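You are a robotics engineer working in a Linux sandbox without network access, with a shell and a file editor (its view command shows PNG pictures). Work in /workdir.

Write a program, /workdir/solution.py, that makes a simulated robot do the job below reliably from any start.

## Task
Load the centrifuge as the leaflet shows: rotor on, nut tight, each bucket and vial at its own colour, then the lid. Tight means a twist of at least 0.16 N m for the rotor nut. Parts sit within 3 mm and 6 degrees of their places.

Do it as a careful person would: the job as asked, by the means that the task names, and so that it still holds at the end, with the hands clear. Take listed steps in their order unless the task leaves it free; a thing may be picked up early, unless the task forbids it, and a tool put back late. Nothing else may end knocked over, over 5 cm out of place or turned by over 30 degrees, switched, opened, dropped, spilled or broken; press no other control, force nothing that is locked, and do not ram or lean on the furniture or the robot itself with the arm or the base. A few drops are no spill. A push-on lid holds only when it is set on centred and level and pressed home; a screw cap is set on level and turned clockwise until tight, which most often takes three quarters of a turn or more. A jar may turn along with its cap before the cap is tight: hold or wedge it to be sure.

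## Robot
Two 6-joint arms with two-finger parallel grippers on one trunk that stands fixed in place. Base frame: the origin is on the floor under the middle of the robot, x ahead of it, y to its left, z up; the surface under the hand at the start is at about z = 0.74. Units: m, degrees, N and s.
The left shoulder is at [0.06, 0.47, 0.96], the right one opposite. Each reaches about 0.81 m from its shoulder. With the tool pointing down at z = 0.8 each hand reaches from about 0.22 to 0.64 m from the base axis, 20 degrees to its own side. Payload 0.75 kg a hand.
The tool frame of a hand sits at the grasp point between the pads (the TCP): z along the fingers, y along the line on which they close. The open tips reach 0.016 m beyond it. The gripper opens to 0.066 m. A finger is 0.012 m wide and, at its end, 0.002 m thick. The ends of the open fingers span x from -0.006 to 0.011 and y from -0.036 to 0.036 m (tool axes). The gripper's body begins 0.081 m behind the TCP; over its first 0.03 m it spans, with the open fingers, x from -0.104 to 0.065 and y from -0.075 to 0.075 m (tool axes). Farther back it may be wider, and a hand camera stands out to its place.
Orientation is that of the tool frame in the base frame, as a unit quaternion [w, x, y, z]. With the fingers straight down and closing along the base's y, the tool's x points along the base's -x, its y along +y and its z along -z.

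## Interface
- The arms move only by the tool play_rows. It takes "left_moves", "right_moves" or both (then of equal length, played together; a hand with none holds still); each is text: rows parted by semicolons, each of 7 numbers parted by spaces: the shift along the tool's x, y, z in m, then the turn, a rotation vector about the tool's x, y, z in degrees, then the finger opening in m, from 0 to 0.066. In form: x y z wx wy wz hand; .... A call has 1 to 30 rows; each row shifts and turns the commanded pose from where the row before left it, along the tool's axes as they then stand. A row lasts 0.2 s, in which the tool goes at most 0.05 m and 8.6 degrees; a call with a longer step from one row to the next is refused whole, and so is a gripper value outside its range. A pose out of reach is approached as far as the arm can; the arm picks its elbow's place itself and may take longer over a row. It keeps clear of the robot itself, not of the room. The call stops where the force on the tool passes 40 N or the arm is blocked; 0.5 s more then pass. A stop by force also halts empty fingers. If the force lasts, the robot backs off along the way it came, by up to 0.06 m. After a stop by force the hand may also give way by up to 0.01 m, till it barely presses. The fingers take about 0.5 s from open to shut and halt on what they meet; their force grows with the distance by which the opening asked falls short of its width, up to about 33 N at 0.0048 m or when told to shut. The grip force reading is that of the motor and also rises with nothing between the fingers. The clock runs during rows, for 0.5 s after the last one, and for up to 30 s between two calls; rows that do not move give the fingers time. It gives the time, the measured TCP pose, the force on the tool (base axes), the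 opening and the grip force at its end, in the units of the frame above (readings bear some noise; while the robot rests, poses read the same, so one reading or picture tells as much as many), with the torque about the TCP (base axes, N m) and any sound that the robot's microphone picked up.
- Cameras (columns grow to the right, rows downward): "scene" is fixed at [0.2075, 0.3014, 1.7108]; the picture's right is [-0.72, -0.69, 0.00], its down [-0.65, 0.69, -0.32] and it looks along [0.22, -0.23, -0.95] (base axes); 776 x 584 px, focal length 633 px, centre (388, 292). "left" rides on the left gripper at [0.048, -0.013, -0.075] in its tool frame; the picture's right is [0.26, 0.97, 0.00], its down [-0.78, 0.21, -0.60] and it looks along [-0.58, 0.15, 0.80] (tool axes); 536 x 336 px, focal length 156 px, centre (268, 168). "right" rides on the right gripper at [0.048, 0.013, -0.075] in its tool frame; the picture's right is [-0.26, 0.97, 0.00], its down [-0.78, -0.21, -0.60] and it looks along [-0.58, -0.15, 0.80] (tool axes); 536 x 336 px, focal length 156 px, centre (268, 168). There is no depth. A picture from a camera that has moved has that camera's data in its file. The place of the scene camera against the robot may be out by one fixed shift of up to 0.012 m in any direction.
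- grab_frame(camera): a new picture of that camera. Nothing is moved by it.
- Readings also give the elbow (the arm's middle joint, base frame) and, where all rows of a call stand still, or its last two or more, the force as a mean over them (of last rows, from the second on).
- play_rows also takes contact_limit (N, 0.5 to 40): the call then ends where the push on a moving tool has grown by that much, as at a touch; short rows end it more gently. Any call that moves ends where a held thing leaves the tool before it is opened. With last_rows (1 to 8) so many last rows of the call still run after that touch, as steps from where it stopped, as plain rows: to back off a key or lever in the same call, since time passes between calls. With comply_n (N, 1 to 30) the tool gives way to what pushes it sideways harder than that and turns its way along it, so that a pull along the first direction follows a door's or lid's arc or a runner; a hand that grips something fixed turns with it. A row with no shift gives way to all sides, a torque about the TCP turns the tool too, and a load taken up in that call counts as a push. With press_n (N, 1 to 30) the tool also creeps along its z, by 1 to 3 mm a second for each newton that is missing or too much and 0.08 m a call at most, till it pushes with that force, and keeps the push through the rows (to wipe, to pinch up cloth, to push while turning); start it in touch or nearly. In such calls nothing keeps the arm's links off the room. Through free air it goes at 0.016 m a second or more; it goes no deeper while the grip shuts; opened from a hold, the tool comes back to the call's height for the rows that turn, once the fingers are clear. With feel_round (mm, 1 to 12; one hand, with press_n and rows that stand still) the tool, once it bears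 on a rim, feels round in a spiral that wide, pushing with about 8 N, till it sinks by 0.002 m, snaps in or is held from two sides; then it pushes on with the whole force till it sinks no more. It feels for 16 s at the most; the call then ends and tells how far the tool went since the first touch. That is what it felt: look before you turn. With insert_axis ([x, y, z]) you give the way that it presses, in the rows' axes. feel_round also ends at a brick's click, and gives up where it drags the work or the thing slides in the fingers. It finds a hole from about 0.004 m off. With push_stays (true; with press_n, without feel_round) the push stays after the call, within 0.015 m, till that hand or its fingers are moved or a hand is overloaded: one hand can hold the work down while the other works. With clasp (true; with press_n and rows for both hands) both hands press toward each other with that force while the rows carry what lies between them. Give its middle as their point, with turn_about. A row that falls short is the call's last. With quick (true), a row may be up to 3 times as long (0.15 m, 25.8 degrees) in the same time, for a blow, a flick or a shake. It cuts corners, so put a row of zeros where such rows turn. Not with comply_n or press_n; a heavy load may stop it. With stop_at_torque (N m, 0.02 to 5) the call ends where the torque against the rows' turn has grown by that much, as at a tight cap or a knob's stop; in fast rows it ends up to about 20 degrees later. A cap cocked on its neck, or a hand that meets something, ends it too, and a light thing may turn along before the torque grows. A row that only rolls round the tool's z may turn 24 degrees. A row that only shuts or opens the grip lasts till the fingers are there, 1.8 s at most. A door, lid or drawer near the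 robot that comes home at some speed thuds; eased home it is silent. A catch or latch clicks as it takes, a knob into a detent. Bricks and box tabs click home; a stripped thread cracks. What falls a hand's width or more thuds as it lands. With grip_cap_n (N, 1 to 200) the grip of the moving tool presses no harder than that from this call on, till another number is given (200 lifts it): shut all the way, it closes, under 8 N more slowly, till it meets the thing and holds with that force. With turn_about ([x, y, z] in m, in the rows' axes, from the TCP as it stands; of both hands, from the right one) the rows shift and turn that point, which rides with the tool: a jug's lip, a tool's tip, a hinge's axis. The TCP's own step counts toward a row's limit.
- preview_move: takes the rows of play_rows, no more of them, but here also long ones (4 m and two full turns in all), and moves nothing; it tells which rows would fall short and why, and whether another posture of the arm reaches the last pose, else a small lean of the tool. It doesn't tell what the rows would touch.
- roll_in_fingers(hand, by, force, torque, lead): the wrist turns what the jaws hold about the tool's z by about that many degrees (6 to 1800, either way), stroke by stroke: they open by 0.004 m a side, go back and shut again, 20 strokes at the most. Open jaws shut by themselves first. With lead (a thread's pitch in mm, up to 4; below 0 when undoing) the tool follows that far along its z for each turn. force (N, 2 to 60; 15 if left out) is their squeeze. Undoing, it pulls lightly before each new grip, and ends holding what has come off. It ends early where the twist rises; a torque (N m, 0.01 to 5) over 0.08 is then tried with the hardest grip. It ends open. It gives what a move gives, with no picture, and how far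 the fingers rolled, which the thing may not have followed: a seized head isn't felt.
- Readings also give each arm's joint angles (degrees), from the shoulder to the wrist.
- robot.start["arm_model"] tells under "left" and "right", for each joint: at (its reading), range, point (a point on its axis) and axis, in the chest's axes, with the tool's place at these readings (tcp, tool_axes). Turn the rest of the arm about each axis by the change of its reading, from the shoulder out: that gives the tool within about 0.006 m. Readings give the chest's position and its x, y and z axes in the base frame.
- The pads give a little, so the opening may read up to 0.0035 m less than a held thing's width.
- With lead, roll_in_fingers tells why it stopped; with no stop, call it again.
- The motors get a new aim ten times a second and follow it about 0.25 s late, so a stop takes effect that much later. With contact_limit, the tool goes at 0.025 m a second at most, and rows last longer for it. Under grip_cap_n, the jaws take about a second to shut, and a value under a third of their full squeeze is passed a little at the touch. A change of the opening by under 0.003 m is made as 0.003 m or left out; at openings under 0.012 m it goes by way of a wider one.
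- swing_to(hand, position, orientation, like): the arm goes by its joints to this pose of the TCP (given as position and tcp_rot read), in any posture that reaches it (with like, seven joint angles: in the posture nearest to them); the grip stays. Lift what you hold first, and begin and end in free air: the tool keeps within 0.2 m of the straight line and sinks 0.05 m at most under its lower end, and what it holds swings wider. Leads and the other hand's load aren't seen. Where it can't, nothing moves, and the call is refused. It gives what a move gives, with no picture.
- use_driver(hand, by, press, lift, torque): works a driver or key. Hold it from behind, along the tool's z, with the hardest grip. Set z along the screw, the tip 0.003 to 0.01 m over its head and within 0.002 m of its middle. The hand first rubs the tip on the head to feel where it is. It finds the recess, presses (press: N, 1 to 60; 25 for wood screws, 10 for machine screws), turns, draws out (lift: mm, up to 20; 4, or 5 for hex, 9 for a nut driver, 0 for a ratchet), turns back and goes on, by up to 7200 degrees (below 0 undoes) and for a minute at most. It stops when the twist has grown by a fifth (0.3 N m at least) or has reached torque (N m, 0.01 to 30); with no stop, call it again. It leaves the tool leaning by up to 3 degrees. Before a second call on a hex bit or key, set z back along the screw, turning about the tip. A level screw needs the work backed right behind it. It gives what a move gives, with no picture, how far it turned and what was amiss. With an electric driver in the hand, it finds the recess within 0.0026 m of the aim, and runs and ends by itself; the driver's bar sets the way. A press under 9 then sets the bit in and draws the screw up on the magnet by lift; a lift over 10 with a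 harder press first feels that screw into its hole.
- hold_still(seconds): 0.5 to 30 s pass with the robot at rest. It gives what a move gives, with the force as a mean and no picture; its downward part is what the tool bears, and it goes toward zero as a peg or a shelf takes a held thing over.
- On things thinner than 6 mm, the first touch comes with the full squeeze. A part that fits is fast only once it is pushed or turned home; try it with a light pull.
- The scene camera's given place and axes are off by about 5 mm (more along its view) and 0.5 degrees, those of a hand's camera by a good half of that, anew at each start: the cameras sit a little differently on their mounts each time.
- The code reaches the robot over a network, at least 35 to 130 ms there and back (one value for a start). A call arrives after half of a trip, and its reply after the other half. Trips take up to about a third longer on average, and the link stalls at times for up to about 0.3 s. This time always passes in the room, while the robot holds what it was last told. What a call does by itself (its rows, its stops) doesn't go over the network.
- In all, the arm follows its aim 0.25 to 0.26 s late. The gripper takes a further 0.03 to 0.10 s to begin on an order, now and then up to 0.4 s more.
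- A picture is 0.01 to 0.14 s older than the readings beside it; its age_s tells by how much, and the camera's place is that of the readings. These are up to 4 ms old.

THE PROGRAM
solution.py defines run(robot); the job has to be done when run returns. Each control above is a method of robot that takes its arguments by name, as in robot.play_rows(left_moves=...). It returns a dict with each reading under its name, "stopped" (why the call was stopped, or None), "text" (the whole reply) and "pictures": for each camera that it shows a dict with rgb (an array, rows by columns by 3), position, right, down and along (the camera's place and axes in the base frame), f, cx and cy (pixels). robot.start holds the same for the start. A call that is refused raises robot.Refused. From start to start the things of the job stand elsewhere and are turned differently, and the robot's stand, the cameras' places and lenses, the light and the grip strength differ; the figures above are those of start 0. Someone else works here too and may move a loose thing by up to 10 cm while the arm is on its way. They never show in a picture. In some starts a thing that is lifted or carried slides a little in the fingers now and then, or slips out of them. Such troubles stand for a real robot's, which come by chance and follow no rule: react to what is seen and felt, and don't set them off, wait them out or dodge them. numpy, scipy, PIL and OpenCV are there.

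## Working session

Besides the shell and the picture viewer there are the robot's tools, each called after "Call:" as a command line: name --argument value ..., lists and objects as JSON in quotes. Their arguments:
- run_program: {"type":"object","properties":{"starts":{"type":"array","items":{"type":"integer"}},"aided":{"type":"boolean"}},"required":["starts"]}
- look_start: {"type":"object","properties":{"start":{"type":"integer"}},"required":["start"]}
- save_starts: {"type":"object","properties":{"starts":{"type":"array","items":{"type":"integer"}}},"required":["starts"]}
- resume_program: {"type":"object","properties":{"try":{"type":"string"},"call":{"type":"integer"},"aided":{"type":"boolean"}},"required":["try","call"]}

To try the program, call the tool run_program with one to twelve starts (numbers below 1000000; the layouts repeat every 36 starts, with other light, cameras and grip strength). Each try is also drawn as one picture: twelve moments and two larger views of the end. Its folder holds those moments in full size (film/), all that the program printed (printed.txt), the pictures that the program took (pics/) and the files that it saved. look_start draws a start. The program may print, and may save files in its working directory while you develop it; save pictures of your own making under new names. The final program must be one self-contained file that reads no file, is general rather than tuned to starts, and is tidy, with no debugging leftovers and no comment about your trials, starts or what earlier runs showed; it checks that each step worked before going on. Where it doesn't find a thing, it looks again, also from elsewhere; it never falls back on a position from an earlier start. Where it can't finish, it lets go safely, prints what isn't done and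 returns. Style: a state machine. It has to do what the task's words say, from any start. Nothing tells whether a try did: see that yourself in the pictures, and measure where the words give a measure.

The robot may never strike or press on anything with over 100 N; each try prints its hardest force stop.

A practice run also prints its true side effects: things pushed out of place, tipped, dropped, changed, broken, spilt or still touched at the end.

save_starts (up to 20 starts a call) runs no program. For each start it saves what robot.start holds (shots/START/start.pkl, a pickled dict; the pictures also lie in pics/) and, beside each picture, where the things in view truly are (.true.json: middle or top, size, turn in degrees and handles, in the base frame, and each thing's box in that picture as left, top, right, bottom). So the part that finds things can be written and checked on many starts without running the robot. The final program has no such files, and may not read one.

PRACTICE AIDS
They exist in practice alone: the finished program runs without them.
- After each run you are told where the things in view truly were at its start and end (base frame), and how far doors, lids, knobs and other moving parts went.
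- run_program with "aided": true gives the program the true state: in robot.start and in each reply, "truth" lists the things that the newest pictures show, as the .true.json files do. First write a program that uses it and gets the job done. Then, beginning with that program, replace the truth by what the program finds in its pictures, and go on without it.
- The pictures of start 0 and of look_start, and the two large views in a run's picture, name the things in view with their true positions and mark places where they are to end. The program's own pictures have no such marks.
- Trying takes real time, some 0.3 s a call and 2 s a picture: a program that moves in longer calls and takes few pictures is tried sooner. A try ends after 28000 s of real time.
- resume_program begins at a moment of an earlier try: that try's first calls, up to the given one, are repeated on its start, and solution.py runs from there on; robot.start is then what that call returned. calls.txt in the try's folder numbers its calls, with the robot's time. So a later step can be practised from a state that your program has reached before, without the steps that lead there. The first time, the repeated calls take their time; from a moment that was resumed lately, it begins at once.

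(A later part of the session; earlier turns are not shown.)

Call:
run_program --starts '[720,721,722,723,724,725,726,727,728,729,730,731]'

```text
start 720: the program ran to its end; ended at 824 s after 498 calls; force stops 0; side effects: none; picture: runs/040_start720/film.png
truly, at the start (base frame, m): white centrifuge middle [0.484, 0.048, 0.814], turned -91.0 degrees; rotor middle [0.553, -0.174, 0.762], turned -74.0 degrees; red bucket middle [0.43, -0.111, 0.773], turned 89.0 degrees; red vial middle [0.402, 0.197, 0.78], turned 89.0 degrees; red bucket middle [0.368, -0.208, 0.773], turned 36.0 degrees; red vial middle [0.319, 0.174, 0.78], turned 133.0 degrees; blue bucket middle [0.429, -0.176, 0.773], turned 89.0 degrees; blue vial middle [0.273, 0.209, 0.748], turned 112.0 degrees; blue bucket middle [0.325, -0.066, 0.773], turned 125.0 degrees; blue vial middle [0.402, 0.249, 0.78], turned 89.0 degrees; centrifuge lid middle [0.58, 0.287, 0.778], turned -66.0 degrees; rotor nut middle [0.347, 0.304, 0.758], turned -148.0 degrees; green kit board middle [0.462, 0.049, 0.758], turned -91.0 degrees; sample label middle [0.536, -0.335, 0.815], turned -90.0 degrees; label feeder middle [0.571, -0.335, 0.777], turned -90.0 degrees; brown mailer left inner wall middle [0.415, -0.431, 0.741], turned to 0.0 degrees (shut 90.0, open 0.0)
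truly, at the end (base frame, m): white centrifuge middle [0.484, 0.048, 0.814], turned -91.0 degrees; rotor middle [0.497, 0.049, 0.854], turned -91.0 degrees; red bucket middle [0.496, 0.01, 0.839], turned 78.0 degrees; red vial middle [0.497, 0.01, 0.85], turned 78.0 degrees; red bucket middle [0.497, 0.088, 0.839], turned 64.0 degrees; red vial middle [0.497, 0.088, 0.85], turned 143.0 degrees; blue bucket middle [0.457, 0.05, 0.839], turned 130.0 degrees; blue vial middle [0.457, 0.05, 0.85], turned 29.0 degrees; blue bucket middle [0.536, 0.049, 0.839], turned 165.0 degrees; blue vial middle [0.536, 0.049, 0.85], turned 98.0 degrees; centrifuge lid middle [0.497, 0.048, 0.883], turned -116.0 degrees; rotor nut middle [0.497, 0.048, 0.874], turned -117.0 degrees; brown mailer left front ear middle [0.318, -0.505, 0.741], turned to -0.0 degrees (shut 90.0, open 0.0); brown mailer left wall top middle [0.415, -0.465, 0.741], turned to 0.0 degrees (shut 90.0, open 0.0); brown mailer left inner wall middle [0.415, -0.431, 0.741], turned to 0.0 degrees (shut 90.0, open 0.0); brown mailer left outer wall middle [0.415, -0.5, 0.741], turned to 0.0 degrees (shut 90.0, open 0.0)
truly, parts that move: brown mailer left inner wall turns from 90 (shut) to 0 (open) degrees: 0 at the start, 0 to 0 on the way, 0 at the end; brown mailer left front ear turns from 90 (shut) to 0 (open) degrees: -0 at the start, -0 to -0 on the way, -0 at the end; brown mailer left wall top turns from 90 (shut) to 0 (open) degrees: 0 at the start, 0 to 0 on the way, 0 at the end; brown mailer left outer wall turns from 90 (shut) to 0 (open) degrees: 0 at the start, 0 to 0 on the way, 0 at the end; brown mailer front wall turns from 90 (shut) to 0 (open) degrees: 0 at the start, 0 to 0 on the way,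 0 at the end; brown mailer right front ear turns from 90 (shut) to 0 (open) degrees: -0 at the start, -0 to -0 on the way, -0 at the end; brown mailer right outer wall turns from 90 (shut) to 0 (open) degrees: 0 at the start, 0 to 0 on the way, 0 at the end

start 721: the program ran to its end; ended at 1641 s after 791 calls; force stops 0; side effects: none; picture: runs/040_start721/film.png
truly, at the start (base frame, m): white centrifuge middle [0.53, 0.054, 0.814], turned -92.0 degrees; rotor middle [0.575, -0.129, 0.762], turned 98.0 degrees; red bucket middle [0.473, -0.104, 0.773], turned 88.0 degrees; red vial middle [0.45, 0.205, 0.78], turned 88.0 degrees; red bucket middle [0.369, -0.183, 0.773], turned -165.0 degrees; red vial middle [0.363, 0.216, 0.78], turned -68.0 degrees; blue bucket middle [0.471, -0.169, 0.773], turned 88.0 degrees; blue vial middle [0.379, 0.251, 0.78], turned -28.0 degrees; blue bucket middle [0.372, -0.068, 0.773], turned 2.0 degrees; blue vial middle [0.452, 0.257, 0.78], turned 88.0 degrees; centrifuge lid middle [0.578, 0.291, 0.778], turned -98.0 degrees; rotor nut middle [0.422, 0.368, 0.753], turned 160.0 degrees; green kit board middle [0.508, 0.055, 0.758], turned -92.0 degrees
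truly, at the end (base frame, m): white centrifuge middle [0.53, 0.054, 0.814], turned -92.0 degrees; rotor middle [0.543, 0.054, 0.854], turned 88.0 degrees; red bucket middle [0.473, -0.104, 0.773], turned 88.0 degrees; red vial middle [0.451, 0.205, 0.78], turned 88.0 degrees; red bucket middle [0.369, -0.183, 0.773], turned -165.0 degrees; red vial middle [0.363, 0.216, 0.78], turned -68.0 degrees; blue bucket middle [0.471, -0.169, 0.773], turned 88.0 degrees; blue vial middle [0.379, 0.251, 0.78], turned -28.0 degrees; blue bucket middle [0.372, -0.068, 0.773], turned 2.0 degrees; blue vial middle [0.452, 0.257, 0.78], turned 88.0 degrees; centrifuge lid middle [0.578, 0.291, 0.778], turned -98.0 degrees; rotor nut middle [0.543, 0.053, 0.874], turned -48.0 degrees; brown mailer left front ear middle [0.368, -0.505, 0.741], turned to -0.0 degrees (shut 90.0, open 0.0); brown mailer left wall top middle [0.465, -0.465, 0.741], turned to 0.0 degrees (shut 90.0, open 0.0); brown mailer left outer wall middle [0.465, -0.5, 0.741], turned to 0.0 degrees (shut 90.0, open 0.0); brown mailer left inner wall middle [0.465, -0.431, 0.741], turned to 0.0 degrees (shut 90.0, open 0.0)
truly, parts that move: brown mailer left front ear turns from 90 (shut) to 0 (open) degrees: -0 at the start, -0 to -0 on the way, -0 at the end; brown mailer left wall top turns from 90 (shut) to 0 (open) degrees: 0 at the start, 0 to 0 on the way, 0 at the end; brown mailer left inner wall turns from 90 (shut) to 0 (open) degrees: 0 at the start, 0 to 0 on the way, 0 at the end; brown mailer left outer wall turns from 90 (shut) to 0 (open) degrees: 0 at the start, 0 to 0 on the way, 0 at the end; brown mailer front wall turns from 90 (shut) to 0 (open) degrees: 0 at the start, 0 to 0 on the way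, 0 at the end; brown mailer right front ear turns from 90 (shut) to 0 (open) degrees: -0 at the start, -0 to -0 on the way, -0 at the end; brown mailer right outer wall turns from 90 (shut) to 0 (open) degrees: 0 at the start, 0 to 0 on the way, 0 at the end
Not done, as the nut is not between the fingers. Not in place: blue bucket, blue bucket, red bucket, red bucket, blue vial, blue vial, red vial, red vial, lid.
Not done: the rotor nut was not felt to be tight.

start 722: the program ran to its end; ended at 1079 s after 684 calls; force stops 0; side effects: none; picture: runs/040_start722/film.png
truly, at the start (base frame, m): white centrifuge middle [0.518, 0.0, 0.814], turned -90.0 degrees; rotor middle [0.61, -0.207, 0.762], turned -3.0 degrees; red bucket middle [0.465, -0.16, 0.773], turned 90.0 degrees; red vial middle [0.433, 0.148, 0.78], turned 90.0 degrees; red bucket middle [0.345, -0.244, 0.773], turned -128.0 degrees; red vial middle [0.324, 0.173, 0.77], turned -168.0 degrees; blue bucket middle [0.444, -0.292, 0.773], turned 162.0 degrees; blue vial middle [0.399, 0.241, 0.78], turned 49.0 degrees; blue bucket middle [0.351, -0.172, 0.773], turned 15.0 degrees; blue vial middle [0.433, 0.2, 0.78], turned 90.0 degrees; centrifuge lid middle [0.589, 0.257, 0.778], turned 87.0 degrees; rotor nut middle [0.429, 0.31, 0.75], turned -38.0 degrees; green kit board middle [0.495, 0.0, 0.758], turned -90.0 degrees; sample label middle [0.586, -0.385, 0.815], turned -90.0 degrees
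truly, at the end (base frame, m): white centrifuge middle [0.517, 0.0, 0.814], turned -90.0 degrees; rotor middle [0.53, 0.0, 0.854], turned 91.0 degrees; red bucket middle [0.53, -0.04, 0.839], turned 97.0 degrees; red vial middle [0.53, 0.039, 0.85], turned 90.0 degrees; red bucket middle [0.53, 0.039, 0.839], turned -106.0 degrees; red vial middle [0.53, -0.039, 0.85], turned 162.0 degrees; blue bucket middle [0.569, 0.001, 0.839], turned -96.0 degrees; blue vial middle [0.49, -0.001, 0.85], turned 49.0 degrees; blue bucket middle [0.49, 0.0, 0.839], turned 46.0 degrees; blue vial middle [0.569, 0.001, 0.85], turned -179.0 degrees; centrifuge lid middle [0.53, -0.001, 0.883], turned 7.0 degrees; rotor nut middle [0.53, 0.0, 0.874], turned -155.0 degrees; brown mailer left front ear middle [0.368, -0.555, 0.741], turned to -0.0 degrees (shut 90.0, open 0.0); brown mailer left inner wall middle [0.465, -0.481, 0.741], turned to 0.0 degrees (shut 90.0, open 0.0); brown mailer left wall top middle [0.465, -0.515, 0.741], turned to 0.0 degrees (shut 90.0, open 0.0); brown mailer left outer wall middle [0.465, -0.55, 0.741], turned to 0.0 degrees (shut 90.0, open 0.0)
truly, parts that move: brown mailer left front ear turns from 90 (shut) to 0 (open) degrees: -0 at the start, -0 to -0 on the way, -0 at the end; brown mailer left inner wall turns from 90 (shut) to 0 (open) degrees: 0 at the start, 0 to 0 on the way, 0 at the end; brown mailer left wall top turns from 90 (shut) to 0 (open) degrees: 0 at the start, 0 to 0 on the way, 0 at the end; brown mailer left outer wall turns from 90 (shut) to 0 (open) degrees: 0 at the start, 0 to 0 on the way, 0 at the end; brown mailer front wall turns from 90 (shut) to 0 (open) degrees: 0 at the start, 0 to 0 on the way, 0 at the end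; brown mailer right front ear turns from 90 (shut) to 0 (open) degrees: -0 at the start, -0 to -0 on the way, -0 at the end

start 723: the program ran to its end; ended at 912 s after 547 calls; force stops 0; side effects: none; picture: runs/040_start723/film.png
truly, at the start (base frame, m): white centrifuge middle [0.482, 0.074, 0.814], turned -86.0 degrees; rotor middle [0.588, -0.122, 0.762], turned 155.0 degrees; red bucket middle [0.441, -0.089, 0.773], turned 94.0 degrees; red vial middle [0.388, 0.216, 0.78], turned 94.0 degrees; red bucket middle [0.306, -0.221, 0.763], turned 44.0 degrees; red vial middle [0.26, 0.198, 0.748], turned -91.0 degrees; blue bucket middle [0.445, -0.154, 0.773], turned 94.0 degrees; blue vial middle [0.325, 0.308, 0.78], turned 43.0 degrees; blue bucket middle [0.379, -0.093, 0.773], turned 94.0 degrees; blue vial middle [0.384, 0.268, 0.78], turned 94.0 degrees; centrifuge lid middle [0.529, 0.294, 0.778], turned 90.0 degrees; rotor nut middle [0.367, 0.329, 0.758], turned 94.0 degrees; green kit board middle [0.46, 0.073, 0.758], turned -86.0 degrees; sample label middle [0.536, -0.335, 0.815], turned -90.0 degrees; label feeder middle [0.571, -0.335, 0.777], turned -90.0 degrees; brown mailer left inner wall middle [0.415, -0.431, 0.741], turned to 0.0 degrees (shut 90.0, open 0.0)
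truly, at the end (base frame, m): white centrifuge middle [0.482, 0.074, 0.814], turned -86.0 degrees; rotor middle [0.495, 0.075, 0.854], turned -87.0 degrees; red bucket middle [0.498, 0.035, 0.839], turned 113.0 degrees; red vial middle [0.498, 0.035, 0.85], turned 83.0 degrees; red bucket middle [0.493, 0.116, 0.839], turned 56.0 degrees; red vial middle [0.493, 0.116, 0.85], turned 98.0 degrees; blue bucket middle [0.455, 0.073, 0.839], turned 84.0 degrees; blue vial middle [0.455, 0.073, 0.85], turned 33.0 degrees; blue bucket middle [0.535, 0.078, 0.839], turned 131.0 degrees; blue vial middle [0.536, 0.078, 0.85], turned 93.0 degrees; centrifuge lid middle [0.496, 0.076, 0.883], turned 59.0 degrees; rotor nut middle [0.495, 0.075, 0.874], turned 34.0 degrees; brown mailer left front ear middle [0.318, -0.505, 0.741], turned to -0.0 degrees (shut 90.0, open 0.0); brown mailer left wall top middle [0.415, -0.465, 0.741], turned to 0.0 degrees (shut 90.0, open 0.0); brown mailer left inner wall middle [0.415, -0.431, 0.741], turned to 0.0 degrees (shut 90.0, open 0.0); brown mailer left outer wall middle [0.415, -0.5, 0.741], turned to 0.0 degrees (shut 90.0, open 0.0)
truly, parts that move: brown mailer left inner wall turns from 90 (shut) to 0 (open) degrees: 0 at the start, 0 to 0 on the way, 0 at the end; brown mailer left front ear turns from 90 (shut) to 0 (open) degrees: -0 at the start, -0 to -0 on the way, -0 at the end; brown mailer left wall top turns from 90 (shut) to 0 (open) degrees: 0 at the start, 0 to 0 on the way, 0 at the end; brown mailer left outer wall turns from 90 (shut) to 0 (open) degrees: 0 at the start, 0 to 0 on the way, 0 at the end; brown mailer front wall turns from 90 (shut) to 0 (open) degrees: 0 at the start, 0 to 0 on the way, 0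 at the end; brown mailer right front ear turns from 90 (shut) to 0 (open) degrees: -0 at the start, -0 to -0 on the way, -0 at the end

start 724: the program ran to its end; ended at 1038 s after 645 calls; force stops 0; side effects: none; picture: runs/040_start724/film.png
truly, at the start (base frame, m): white centrifuge middle [0.554, 0.01, 0.814], turned -85.0 degrees; rotor middle [0.636, -0.184, 0.762], turned -50.0 degrees; red bucket middle [0.515, -0.154, 0.773], turned 95.0 degrees; red vial middle [0.457, 0.15, 0.78], turned 95.0 degrees; red bucket middle [0.431, -0.237, 0.773], turned -112.0 degrees; red vial middle [0.348, 0.169, 0.77], turned 147.0 degrees; blue bucket middle [0.52, -0.219, 0.773], turned 95.0 degrees; blue vial middle [0.367, 0.216, 0.78], turned -70.0 degrees; blue bucket middle [0.351, -0.133, 0.753], turned 175.0 degrees; blue vial middle [0.453, 0.202, 0.78], turned 95.0 degrees; centrifuge lid middle [0.581, 0.224, 0.778], turned 95.0 degrees; rotor nut middle [0.375, 0.305, 0.752], turned 159.0 degrees; green kit board middle [0.531, 0.008, 0.758], turned -85.0 degrees; sample label middle [0.586, -0.385, 0.815], turned -90.0 degrees
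truly, at the end (base frame, m): white centrifuge middle [0.554, 0.01, 0.814], turned -85.0 degrees; rotor middle [0.566, 0.011, 0.854], turned -87.0 degrees; red bucket middle [0.568, -0.03, 0.839], turned 97.0 degrees; red vial middle [0.564, 0.051, 0.85], turned 113.0 degrees; red bucket middle [0.563, 0.051, 0.839], turned -81.0 degrees; red vial middle [0.569, -0.03, 0.85], turned 128.0 degrees; blue bucket middle [0.606, 0.013, 0.839], turned -171.0 degrees; blue vial middle [0.526, 0.008, 0.85], turned -10.0 degrees; blue bucket middle [0.526, 0.008, 0.839], turned -12.0 degrees; blue vial middle [0.606, 0.013, 0.85], turned -156.0 degrees; centrifuge lid middle [0.567, 0.01, 0.883], turned 94.0 degrees; rotor nut middle [0.566, 0.011, 0.874], turned -33.0 degrees; brown mailer left front ear middle [0.368, -0.555, 0.741], turned to -0.0 degrees (shut 90.0, open 0.0); brown mailer left inner wall middle [0.465, -0.481, 0.741], turned to 0.0 degrees (shut 90.0, open 0.0); brown mailer left wall top middle [0.465, -0.515, 0.741], turned to 0.0 degrees (shut 90.0, open 0.0); brown mailer left outer wall middle [0.465, -0.55, 0.741], turned to 0.0 degrees (shut 90.0, open 0.0)
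truly, parts that move: brown mailer left front ear turns from 90 (shut) to 0 (open) degrees: -0 at the start, -0 to -0 on the way, -0 at the end; brown mailer left inner wall turns from 90 (shut) to 0 (open) degrees: 0 at the start, 0 to 0 on the way, 0 at the end; brown mailer left wall top turns from 90 (shut) to 0 (open) degrees: 0 at the start, 0 to 0 on the way, 0 at the end; brown mailer left outer wall turns from 90 (shut) to 0 (open) degrees: 0 at the start, 0 to 0 on the way, 0 at the end; brown mailer front wall turns from 90 (shut) to 0 (open) degrees: 0 at the start, 0 to 0 on the way, 0 at the end

start 725: the program ran to its end; ended at 1013 s after 621 calls; force stops 0; side effects: none; picture: runs/040_start725/film.png
truly, at the start (base frame, m): white centrifuge middle [0.533, 0.0, 0.814], turned -90.0 degrees; rotor middle [0.6, -0.199, 0.762], turned -55.0 degrees; red bucket middle [0.481, -0.16, 0.773], turned 90.0 degrees; red vial middle [0.447, 0.148, 0.78], turned 90.0 degrees; red bucket middle [0.426, -0.255, 0.773], turned 112.0 degrees; red vial middle [0.351, 0.132, 0.78], turned -40.0 degrees; blue bucket middle [0.482, -0.225, 0.773], turned 90.0 degrees; blue vial middle [0.355, 0.252, 0.78], turned 26.0 degrees; blue bucket middle [0.34, -0.175, 0.763], turned 111.0 degrees; blue vial middle [0.447, 0.2, 0.78], turned 90.0 degrees; centrifuge lid middle [0.645, 0.243, 0.776], turned -166.0 degrees; rotor nut middle [0.412, 0.267, 0.758], turned -155.0 degrees; green kit board middle [0.51, 0.0, 0.758], turned -90.0 degrees; sample label middle [0.586, -0.385, 0.815], turned -90.0 degrees
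truly, at the end (base frame, m): white centrifuge middle [0.533, 0.001, 0.814], turned -89.0 degrees; rotor middle [0.545, 0.002, 0.854], turned -91.0 degrees; red bucket middle [0.545, -0.038, 0.839], turned 107.0 degrees; red vial middle [0.546, 0.042, 0.85], turned 70.0 degrees; red bucket middle [0.545, 0.042, 0.839], turned 145.0 degrees; red vial middle [0.546, -0.039, 0.85], turned -62.0 degrees; blue bucket middle [0.505, 0.003, 0.839], turned 88.0 degrees; blue vial middle [0.504, 0.003, 0.85], turned -65.0 degrees; blue bucket middle [0.586, 0.001, 0.839], turned 157.0 degrees; blue vial middle [0.586, 0.001, 0.85], turned -14.0 degrees; centrifuge lid middle [0.546, 0.002, 0.883], turned 152.0 degrees; rotor nut middle [0.545, 0.001, 0.874], turned -66.0 degrees; brown mailer left front ear middle [0.368, -0.555, 0.741], turned to -0.0 degrees (shut 90.0, open 0.0); brown mailer left inner wall middle [0.465, -0.481, 0.741], turned to 0.0 degrees (shut 90.0, open 0.0); brown mailer left wall top middle [0.465, -0.515, 0.741], turned to 0.0 degrees (shut 90.0, open 0.0); brown mailer left outer wall middle [0.465, -0.55, 0.741], turned to 0.0 degrees (shut 90.0, open 0.0)
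truly, parts that move: brown mailer left front ear turns from 90 (shut) to 0 (open) degrees: -0 at the start, -0 to -0 on the way, -0 at the end; brown mailer left inner wall turns from 90 (shut) to 0 (open) degrees: 0 at the start, 0 to 0 on the way, 0 at the end; brown mailer left wall top turns from 90 (shut) to 0 (open) degrees: 0 at the start, 0 to 0 on the way, 0 at the end; brown mailer left outer wall turns from 90 (shut) to 0 (open) degrees: 0 at the start, 0 to 0 on the way, 0 at the end; brown mailer front wall turns from 90 (shut) to 0 (open) degrees: 0 at the start, 0 to 0 on the way, 0 at the end

start 726: the program ran to its end; ended at 835 s after 561 calls; force stops 0; side effects: none; picture: runs/040_start726/film.png
truly, at the start (base frame, m): white centrifuge middle [0.536, 0.068, 0.814], turned -89.0 degrees; rotor middle [0.664, -0.154, 0.762], turned -54.0 degrees; red bucket middle [0.486, -0.092, 0.773], turned 91.0 degrees; red vial middle [0.45, 0.215, 0.78], turned 91.0 degrees; red bucket middle [0.391, -0.18, 0.773], turned -127.0 degrees; red vial middle [0.371, 0.239, 0.78], turned -90.0 degrees; blue bucket middle [0.453, -0.194, 0.773], turned -36.0 degrees; blue vial middle [0.361, 0.284, 0.78], turned 120.0 degrees; blue bucket middle [0.389, -0.075, 0.773], turned -30.0 degrees; blue vial middle [0.444, 0.313, 0.78], turned 8.0 degrees; centrifuge lid middle [0.579, 0.28, 0.778], turned 91.0 degrees; rotor nut middle [0.386, 0.36, 0.758], turned -49.0 degrees; green kit board middle [0.514, 0.068, 0.758], turned -89.0 degrees; sample label middle [0.586, -0.335, 0.815], turned -90.0 degrees; label feeder middle [0.621, -0.335, 0.777], turned -90.0 degrees; brown mailer left inner wall middle [0.465, -0.431, 0.741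], turned to 0.0 degrees (shut 90.0, open 0.0)
truly, at the end (base frame, m): white centrifuge middle [0.536, 0.069, 0.814], turned -89.0 degrees; rotor middle [0.549, 0.069, 0.854], turned -91.0 degrees; red bucket middle [0.549, 0.029, 0.839], turned 74.0 degrees; red vial middle [0.549, 0.028, 0.85], turned 91.0 degrees; red bucket middle [0.549, 0.109, 0.839], turned -105.0 degrees; red vial middle [0.549, 0.109, 0.85], turned -91.0 degrees; blue bucket middle [0.51, 0.069, 0.839], turned -104.0 degrees; blue vial middle [0.51, 0.069, 0.85], turned 110.0 degrees; blue bucket middle [0.588, 0.069, 0.839], turned 18.0 degrees; blue vial middle [0.589, 0.069, 0.85], turned -32.0 degrees; centrifuge lid middle [0.551, 0.069, 0.883], turned 70.0 degrees; rotor nut middle [0.549, 0.069, 0.874], turned -170.0 degrees; brown mailer left front ear middle [0.368, -0.505, 0.741], turned to -0.0 degrees (shut 90.0, open 0.0); brown mailer left wall top middle [0.465, -0.465, 0.741], turned to 0.0 degrees (shut 90.0, open 0.0); brown mailer left inner wall middle [0.465, -0.431, 0.741], turned to 0.0 degrees (shut 90.0, open 0.0); brown mailer left outer wall middle [0.465, -0.5, 0.741], turned to 0.0 degrees (shut 90.0, open 0.0)
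truly, parts that move: brown mailer left inner wall turns from 90 (shut) to 0 (open) degrees: 0 at the start, 0 to 0 on the way, 0 at the end; brown mailer left front ear turns from 90 (shut) to 0 (open) degrees: -0 at the start, -0 to -0 on the way, -0 at the end; brown mailer left wall top turns from 90 (shut) to 0 (open) degrees: 0 at the start, 0 to 0 on the way, 0 at the end; brown mailer left outer wall turns from 90 (shut) to 0 (open) degrees: 0 at the start, 0 to 0 on the way, 0 at the end; brown mailer front wall turns from 90 (shut) to 0 (open) degrees: 0 at the start, 0 to 0 on the way, 0 at the end; brown mailer right front ear turns from 90 (shut) to 0 (open) degrees: -0 at the start, -0 to -0 on the way, -0 at the end

start 727: the program ran to its end; ended at 769 s after 471 calls; force stops 0; side effects: none; picture: runs/040_start727/film.png
truly, at the start (base frame, m): white centrifuge middle [0.468, 0.05, 0.814], turned -90.0 degrees; rotor middle [0.564, -0.171, 0.762], turned -138.0 degrees; red bucket middle [0.415, -0.11, 0.773], turned 90.0 degrees; red vial middle [0.383, 0.198, 0.78], turned 90.0 degrees; red bucket middle [0.29, -0.233, 0.773], turned 130.0 degrees; red vial middle [0.273, 0.203, 0.77], turned 4.0 degrees; blue bucket middle [0.365, -0.205, 0.773], turned 149.0 degrees; blue vial middle [0.309, 0.244, 0.78], turned -160.0 degrees; blue bucket middle [0.326, -0.064, 0.773], turned -100.0 degrees; blue vial middle [0.39, 0.299, 0.78], turned 106.0 degrees; centrifuge lid middle [0.545, 0.288, 0.778], turned -60.0 degrees; rotor nut middle [0.304, 0.365, 0.748], turned 115.0 degrees; green kit board middle [0.445, 0.05, 0.758], turned -90.0 degrees; green lead middle [0.589, 0.445, 0.743]; sample label middle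 [0.536, -0.335, 0.815], turned -90.0 degrees
truly, at the end (base frame, m): white centrifuge middle [0.467, 0.05, 0.814], turned -90.0 degrees; rotor middle [0.48, 0.05, 0.854], turned -90.0 degrees; red bucket middle [0.481, 0.01, 0.839], turned 87.0 degrees; red vial middle [0.482, 0.01, 0.85], turned 90.0 degrees; red bucket middle [0.48, 0.089, 0.839], turned 137.0 degrees; red vial middle [0.481, 0.089, 0.85], turned 13.0 degrees; blue bucket middle [0.44, 0.05, 0.839], turned 130.0 degrees; blue vial middle [0.44, 0.05, 0.85], turned -171.0 degrees; blue bucket middle [0.52, 0.051, 0.839], turned -92.0 degrees; blue vial middle [0.52, 0.05, 0.85], turned 67.0 degrees; centrifuge lid middle [0.481, 0.049, 0.883], turned -80.0 degrees; rotor nut middle [0.48, 0.05, 0.874], turned -25.0 degrees; brown mailer left front ear middle [0.318, -0.505, 0.741], turned to -0.0 degrees (shut 90.0, open 0.0); brown mailer left wall top middle [0.415, -0.465, 0.741], turned to 0.0 degrees (shut 90.0, open 0.0); brown mailer left inner wall middle [0.415, -0.431, 0.741], turned to 0.0 degrees (shut 90.0, open 0.0); brown mailer left outer wall middle [0.415, -0.5, 0.741], turned to 0.0 degrees (shut 90.0, open 0.0)
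truly, parts that move: brown mailer left front ear turns from 90 (shut) to 0 (open) degrees: -0 at the start, -0 to -0 on the way, -0 at the end; brown mailer left wall top turns from 90 (shut) to 0 (open) degrees: 0 at the start, 0 to 0 on the way, 0 at the end; brown mailer left inner wall turns from 90 (shut) to 0 (open) degrees: 0 at the start, 0 to 0 on the way, 0 at the end; brown mailer left outer wall turns from 90 (shut) to 0 (open) degrees: 0 at the start, 0 to 0 on the way, 0 at the end; brown mailer back wall turns from 90 (shut) to 0 (open) degrees: -0 at the start, -0 to -0 on the way, -0 at the end

start 728: the program ran to its end; ended at 777 s after 464 calls; force stops 0; side effects: none; picture: runs/040_start728/film.png
truly, at the start (base frame, m): white centrifuge middle [0.46, -0.04, 0.814], turned -92.0 degrees; rotor middle [0.552, -0.269, 0.762], turned -106.0 degrees; red bucket middle [0.403, -0.199, 0.773], turned 88.0 degrees; red vial middle [0.363, 0.087, 0.78], turned 157.0 degrees; red bucket middle [0.319, -0.378, 0.753], turned -11.0 degrees; red vial middle [0.271, 0.135, 0.77], turned 60.0 degrees; blue bucket middle [0.398, -0.296, 0.773], turned 63.0 degrees; blue vial middle [0.331, 0.163, 0.78], turned 88.0 degrees; blue bucket middle [0.302, -0.203, 0.773], turned 84.0 degrees; blue vial middle [0.368, 0.191, 0.78], turned 113.0 degrees; centrifuge lid middle [0.545, 0.186, 0.778], turned 63.0 degrees; rotor nut middle [0.389, 0.248, 0.758], turned -16.0 degrees; green kit board middle [0.437, -0.04, 0.758], turned -92.0 degrees; sample label middle [0.536, -0.435, 0.815], turned -90.0 degrees
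truly, at the end (base frame, m): white centrifuge middle [0.46, -0.04, 0.814], turned -92.0 degrees; rotor middle [0.472, -0.041, 0.854], turned -92.0 degrees; red bucket middle [0.473, 0.0, 0.839], turned 99.0 degrees; red vial middle [0.473, 0.0, 0.85], turned 156.0 degrees; red bucket middle [0.471, -0.08, 0.839], turned 59.0 degrees; red vial middle [0.472, -0.08, 0.85], turned 39.0 degrees; blue bucket middle [0.513, -0.042, 0.839], turned 27.0 degrees; blue vial middle [0.513, -0.042, 0.85], turned 48.0 degrees; blue bucket middle [0.432, -0.039, 0.839], turned 74.0 degrees; blue vial middle [0.433, -0.038, 0.85], turned 123.0 degrees; centrifuge lid middle [0.473, -0.04, 0.883], turned 43.0 degrees; rotor nut middle [0.472, -0.041, 0.874], turned 53.0 degrees; sample label middle [0.536, -0.435, 0.815], turned -90.0 degrees; brown mailer left inner wall middle [0.415, -0.531, 0.741], turned to 0.0 degrees (shut 90.0, open 0.0); brown mailer left front ear middle [0.318, -0.605, 0.741], turned to -0.0 degrees (shut 90.0, open 0.0); brown mailer left wall top middle [0.415, -0.565, 0.741], turned to 0.0 degrees (shut 90.0, open 0.0)
truly, parts that move: brown mailer left inner wall turns from 90 (shut) to 0 (open) degrees: 0 at the start, 0 to 0 on the way, 0 at the end; brown mailer left front ear turns from 90 (shut) to 0 (open) degrees: -0 at the start, -0 to -0 on the way, -0 at the end; brown mailer left wall top turns from 90 (shut) to 0 (open) degrees: 0 at the start, 0 to 0 on the way, 0 at the end; brown mailer left outer wall turns from 90 (shut) to 0 (open) degrees: 0 at the start, 0 to 0 on the way, 0 at the end; brown mailer left back ear turns from 90 (shut) to 0 (open) degrees: 0 at the start, 0 to 0 on the way, 0 at the end; brown mailer front wall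 turns from 90 (shut) to 0 (open) degrees: 0 at the start, 0 to 0 on the way, 0 at the end; brown mailer right front ear turns from 90 (shut) to 0 (open) degrees: -0 at the start, -0 to -0 on the way, -0 at the end

start 729: the program ran to its end; ended at 956 s after 622 calls; force stops 0; side effects: none; picture: runs/040_start729/film.png
truly, at the start (base frame, m): white centrifuge middle [0.554, 0.025, 0.814], turned -96.0 degrees; rotor middle [0.616, -0.2, 0.762], turned 103.0 degrees; red bucket middle [0.484, -0.128, 0.773], turned 84.0 degrees; red vial middle [0.486, 0.182, 0.78], turned 84.0 degrees; red bucket middle [0.329, -0.218, 0.763], turned 81.0 degrees; red vial middle [0.373, 0.177, 0.77], turned 34.0 degrees; blue bucket middle [0.485, -0.263, 0.773], turned -98.0 degrees; blue vial middle [0.442, 0.239, 0.78], turned 84.0 degrees; blue bucket middle [0.383, -0.137, 0.773], turned -112.0 degrees; blue vial middle [0.492, 0.233, 0.78], turned 84.0 degrees; centrifuge lid middle [0.623, 0.23, 0.778], turned 84.0 degrees; rotor nut middle [0.415, 0.303, 0.758], turned -3.0 degrees; green kit board middle [0.532, 0.028, 0.758], turned -96.0 degrees
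truly, at the end (base frame, m): white centrifuge middle [0.554, 0.025, 0.814], turned -97.0 degrees; rotor middle [0.566, 0.023, 0.854], turned 84.0 degrees; red bucket middle [0.562, -0.017, 0.839], turned 86.0 degrees; red vial middle [0.571, 0.065, 0.85], turned 95.0 degrees; red bucket middle [0.57, 0.064, 0.839], turned 93.0 degrees; red vial middle [0.561, -0.017, 0.85], turned 16.0 degrees; blue bucket middle [0.527, 0.027, 0.839], turned 10.0 degrees; blue vial middle [0.528, 0.027, 0.85], turned 62.0 degrees; blue bucket middle [0.606, 0.02, 0.839], turned -51.0 degrees; blue vial middle [0.606, 0.02, 0.85], turned 174.0 degrees; centrifuge lid middle [0.568, 0.023, 0.883], turned 83.0 degrees; rotor nut middle [0.566, 0.024, 0.874], turned 86.0 degrees; brown mailer left front ear middle [0.368, -0.555, 0.741], turned to -0.0 degrees (shut 90.0, open 0.0); brown mailer left inner wall middle [0.465, -0.481, 0.741], turned to 0.0 degrees (shut 90.0, open 0.0); brown mailer left wall top middle [0.465, -0.515, 0.741], turned to 0.0 degrees (shut 90.0, open 0.0); brown mailer left outer wall middle [0.465, -0.55, 0.741], turned to 0.0 degrees (shut 90.0, open 0.0)
truly, parts that move: brown mailer left front ear turns from 90 (shut) to 0 (open) degrees: -0 at the start, -0 to -0 on the way, -0 at the end; brown mailer left inner wall turns from 90 (shut) to 0 (open) degrees: 0 at the start, 0 to 0 on the way, 0 at the end; brown mailer left wall top turns from 90 (shut) to 0 (open) degrees: 0 at the start, 0 to 0 on the way, 0 at the end; brown mailer left outer wall turns from 90 (shut) to 0 (open) degrees: 0 at the start, 0 to 0 on the way, 0 at the end

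start 730: the program ran to its end; ended at 1023 s after 619 calls; force stops 0; side effects: none; picture: runs/040_start730/film.png
truly, at the start (base frame, m): white centrifuge middle [0.522, -0.005, 0.814], turned -89.0 degrees; rotor middle [0.599, -0.228, 0.762], turned -105.0 degrees; red bucket middle [0.472, -0.166, 0.773], turned 91.0 degrees; red vial middle [0.432, 0.118, 0.78], turned 111.0 degrees; red bucket middle [0.394, -0.288, 0.773], turned -57.0 degrees; red vial middle [0.385, 0.14, 0.78], turned 91.0 degrees; blue bucket middle [0.447, -0.283, 0.773], turned 21.0 degrees; blue vial middle [0.326, 0.203, 0.77], turned 71.0 degrees; blue bucket middle [0.38, -0.193, 0.773], turned 147.0 degrees; blue vial middle [0.442, 0.237, 0.78], turned 110.0 degrees; centrifuge lid middle [0.569, 0.244, 0.778], turned 170.0 degrees; rotor nut middle [0.321, 0.285, 0.748], turned 174.0 degrees; green kit board middle [0.5, -0.006, 0.758], turned -89.0 degrees; sample label middle [0.586, -0.385, 0.815], turned -90.0 degrees
truly, at the end (base frame, m): white centrifuge middle [0.522, -0.005, 0.814], turned -89.0 degrees; rotor middle [0.535, -0.006, 0.854], turned -89.0 degrees; red bucket middle [0.536, -0.046, 0.839], turned 102.0 degrees; red vial middle [0.533, 0.035, 0.85], turned 113.0 degrees; red bucket middle [0.534, 0.035, 0.839], turned -29.0 degrees; red vial middle [0.537, -0.047, 0.85], turned 70.0 degrees; blue bucket middle [0.576, -0.005, 0.839], turned 121.0 degrees; blue vial middle [0.494, -0.007, 0.85], turned 31.0 degrees; blue bucket middle [0.494, -0.006, 0.839], turned 177.0 degrees; blue vial middle [0.576, -0.005, 0.85], turned 30.0 degrees; centrifuge lid middle [0.535, -0.006, 0.883], turned 146.0 degrees; rotor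 nut middle [0.535, -0.005, 0.874], turned 175.0 degrees; brown mailer left front ear middle [0.368, -0.555, 0.741], turned to -0.0 degrees (shut 90.0, open 0.0); brown mailer left inner wall middle [0.465, -0.481, 0.741], turned to 0.0 degrees (shut 90.0, open 0.0); brown mailer left wall top middle [0.465, -0.515, 0.741], turned to 0.0 degrees (shut 90.0, open 0.0); brown mailer left outer wall middle [0.465, -0.55, 0.741], turned to 0.0 degrees (shut 90.0, open 0.0)
truly, parts that move: brown mailer left front ear turns from 90 (shut) to 0 (open) degrees: -0 at the start, -0 to -0 on the way, -0 at the end; brown mailer left inner wall turns from 90 (shut) to 0 (open) degrees: 0 at the start, 0 to 0 on the way, 0 at the end; brown mailer left wall top turns from 90 (shut) to 0 (open) degrees: 0 at the start, 0 to 0 on the way, 0 at the end; brown mailer left outer wall turns from 90 (shut) to 0 (open) degrees: 0 at the start, 0 to 0 on the way, 0 at the end; brown mailer front wall turns from 90 (shut) to 0 (open) degrees: 0 at the start, 0 to 0 on the way, 0 at the end

start 731: the program ran to its end; ended at 779 s after 465 calls; force stops 0; side effects: none; picture: runs/040_start731/film.png
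truly, at the start (base frame, m): white centrifuge middle [0.477, 0.106, 0.814], turned -96.0 degrees; rotor middle [0.566, -0.099, 0.762], turned -158.0 degrees; red bucket middle [0.408, -0.047, 0.773], turned 84.0 degrees; red vial middle [0.408, 0.262, 0.78], turned 84.0 degrees; red bucket middle [0.323, -0.167, 0.773], turned -8.0 degrees; red vial middle [0.318, 0.287, 0.78], turned -111.0 degrees; blue bucket middle [0.379, -0.168, 0.773], turned -8.0 degrees; blue vial middle [0.288, 0.349, 0.748], turned 80.0 degrees; blue bucket middle [0.284, -0.026, 0.773], turned -95.0 degrees; blue vial middle [0.414, 0.314, 0.78], turned 84.0 degrees; centrifuge lid middle [0.544, 0.311, 0.778], turned 84.0 degrees; rotor nut middle [0.349, 0.367, 0.758], turned -156.0 degrees; green kit board middle [0.454, 0.109, 0.758], turned -96.0 degrees; green lead middle [0.589, 0.495, 0.743]; sample label middle [0.536, -0.285, 0.815], turned -90.0 degrees; label feeder middle [0.571, -0.285, 0.777], turned -90.0 degrees
truly, at the end (base frame, m): white centrifuge middle [0.477, 0.107, 0.814], turned -96.0 degrees; rotor middle [0.489, 0.106, 0.854], turned -97.0 degrees; red bucket middle [0.483, 0.066, 0.839], turned 25.0 degrees; red vial middle [0.484, 0.066, 0.85], turned 63.0 degrees; red bucket middle [0.494, 0.145, 0.839], turned 11.0 degrees; red vial middle [0.494, 0.144, 0.85], turned -113.0 degrees; blue bucket middle [0.448, 0.111, 0.839], turned -99.0 degrees; blue vial middle [0.448, 0.111, 0.85], turned 19.0 degrees; blue bucket middle [0.528, 0.101, 0.839], turned -67.0 degrees; blue vial middle [0.528, 0.101, 0.85], turned 73.0 degrees; centrifuge lid middle [0.489, 0.104, 0.883], turned 64.0 degrees; rotor nut middle [0.489, 0.105, 0.874], turned -166.0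 degrees; brown mailer left front ear middle [0.318, -0.455, 0.741], turned to -0.0 degrees (shut 90.0, open 0.0); brown mailer left outer wall middle [0.415, -0.45, 0.741], turned to 0.0 degrees (shut 90.0, open 0.0); brown mailer left wall top middle [0.415, -0.415, 0.741], turned to 0.0 degrees (shut 90.0, open 0.0); brown mailer left inner wall middle [0.415, -0.381, 0.741], turned to 0.0 degrees (shut 90.0, open 0.0)
truly, parts that move: brown mailer left front ear turns from 90 (shut) to 0 (open) degrees: -0 at the start, -0 to -0 on the way, -0 at the end; brown mailer left outer wall turns from 90 (shut) to 0 (open) degrees: 0 at the start, 0 to 0 on the way, 0 at the end; brown mailer left wall top turns from 90 (shut) to 0 (open) degrees: 0 at the start, 0 to 0 on the way, 0 at the end; brown mailer front wall turns from 90 (shut) to 0 (open) degrees: 0 at the start, 0 to 0 on the way, 0 at the end; brown mailer left inner wall turns from 90 (shut) to 0 (open) degrees: 0 at the start, 0 to 0 on the way, 0 at the end; brown mailer right outer wall turns from 90 (shut) to 0 (open) degrees: 0 at the start, 0 to 0 on the way, 0 at the end; brown mailer right front ear turns from 90 (shut) to 0 (open) degrees: -0 at the start, -0 to -0 on the way, -0 at the end
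```

```bash
cd /workdir/runs/040_start721 && ls . film | head -40 && ls pics | wc -l && cat printed.txt && sed -n 1,5p calls.txt | cut -c1-300 && wc -l calls.txt
```

```text
.:
calls.txt
film
film.png
pics
printed.txt
solution.py

film:
00_0s.png
01_55s.png
02_152s.png
03_240s.png
04_384s.png
05_695s.png
06_823s.png
07_1005s.png
08_1151s.png
09_1307s.png
10_1552s.png
11_1641s.png
460
Not done, as the nut is not between the fingers. Not in place: blue bucket, blue bucket, red bucket, red bucket, blue vial, blue vial, red vial, red vial, lid.
Not done: the rotor nut was not felt to be tight.
1 1.7 s swing_to
2 3.7 s swing_to
3 3.8 s grab_frame
4 8.3 s grab_frame
5 8.5 s grab_frame
791 calls.txt
```

View /workdir/runs/040_start721/film.png

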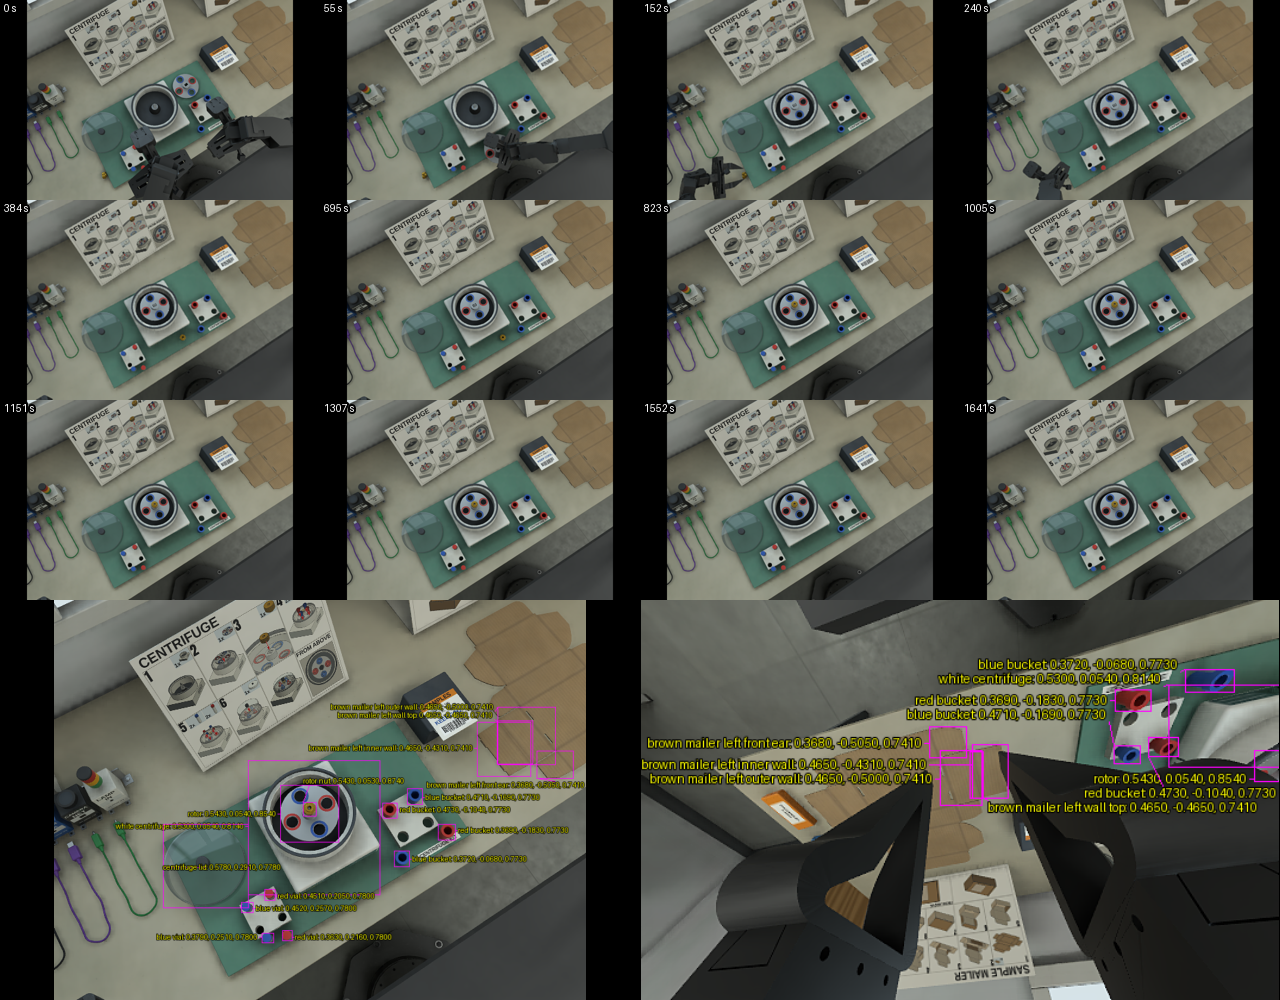

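```bash
cd /workdir/runs/040_start721 && awk '{k=$4; if(k=="swing_to") printf("\n%s(%s) SW ",$1,$2); else if (k=="grab_frame") printf("g"); else if (k=="play_rows") printf("p"); else printf("[%s]",$0)}' calls.txt | awk 'length($0)>16' | cut -c1-250; ls pics | head -20
```

```text
2(3.7) SW gggpgpgppgpgpgpgpgpppgpgpgpgpgpgppgppgpgpgpppgpgpgpgppgpgppgppgpgppgppgpgppgppgpgpgppgppgpgpgpppgpgppppp
108(175.4) SW gpgpgppgpgpgpgpgpgppgpgppgpgpgpgppgpgpgpgppgpgpgpgppgpgppgppgpgppgppgpgppgppgpgppgppgpgppgppgpgppgppgpgppgppgpgpppgpgpgpgppgpgpppgppgppgppgppp
252(468.8) SW gpgpgppgpgpgppgppp
272(562.7) SW gpgppgppgppgppppgppgpppp
298(694.9) SW gpgpgppgpgpgpgpgpgpgppgpgppgppgpgppgppgpgppgppgpgppgppgpgppgppgpgpgppgpgppppppgppppp
384(823.1) SW gpgpgpppppp
397(849.5) SW gpgpgpppppppp
412(884.1) SW gpgpgpppppp
425(909.8) SW gpgppgpppppppgppppp
446(954.5) SW gpgpgpppppgppppgppppgpppp
473(1005.1) SW gpgpgppppppgpppppp
493(1039.4) SW gpgpgpppppppgpppp
512(1081.5) SW gpgppgppppp
525(1114.8) SW gpgppgppppppp
540(1150.8) SW gpgpgpppppgppppgppppgppppgppppgppppgppppgppppgpppp
592(1227.5) SW gpgpppgppppppgpppppp
614(1274.0) SW gpgpgpppppppgpppp
633(1307.0) SW gpgpgpppppp
646(1337.8) SW gpgppgpppppppgppppp
667(1382.0) SW gpgpgppppppgppppgppppp
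691(1429.5) SW gpgppgppppppgppppp
711(1471.2) SW gpgpgpppppppgpppp
730(1507.4) SW gpgpppgpppppppp
747(1551.6) SW gpgppgppppppgppppgppppp
772(1601.5) SW gpgppgppppppgpppppp
000_left.json
000_left.png
000_right.json
000_right.png
000_scene.json
000_scene.png
003_scene.json
003_scene.png
004_left.json
004_left.png
005_right.json
005_right.png
008_left.json
008_left.png
010_left.json
010_left.png
015_right.json
015_right.png
018_right.json
018_right.png
```

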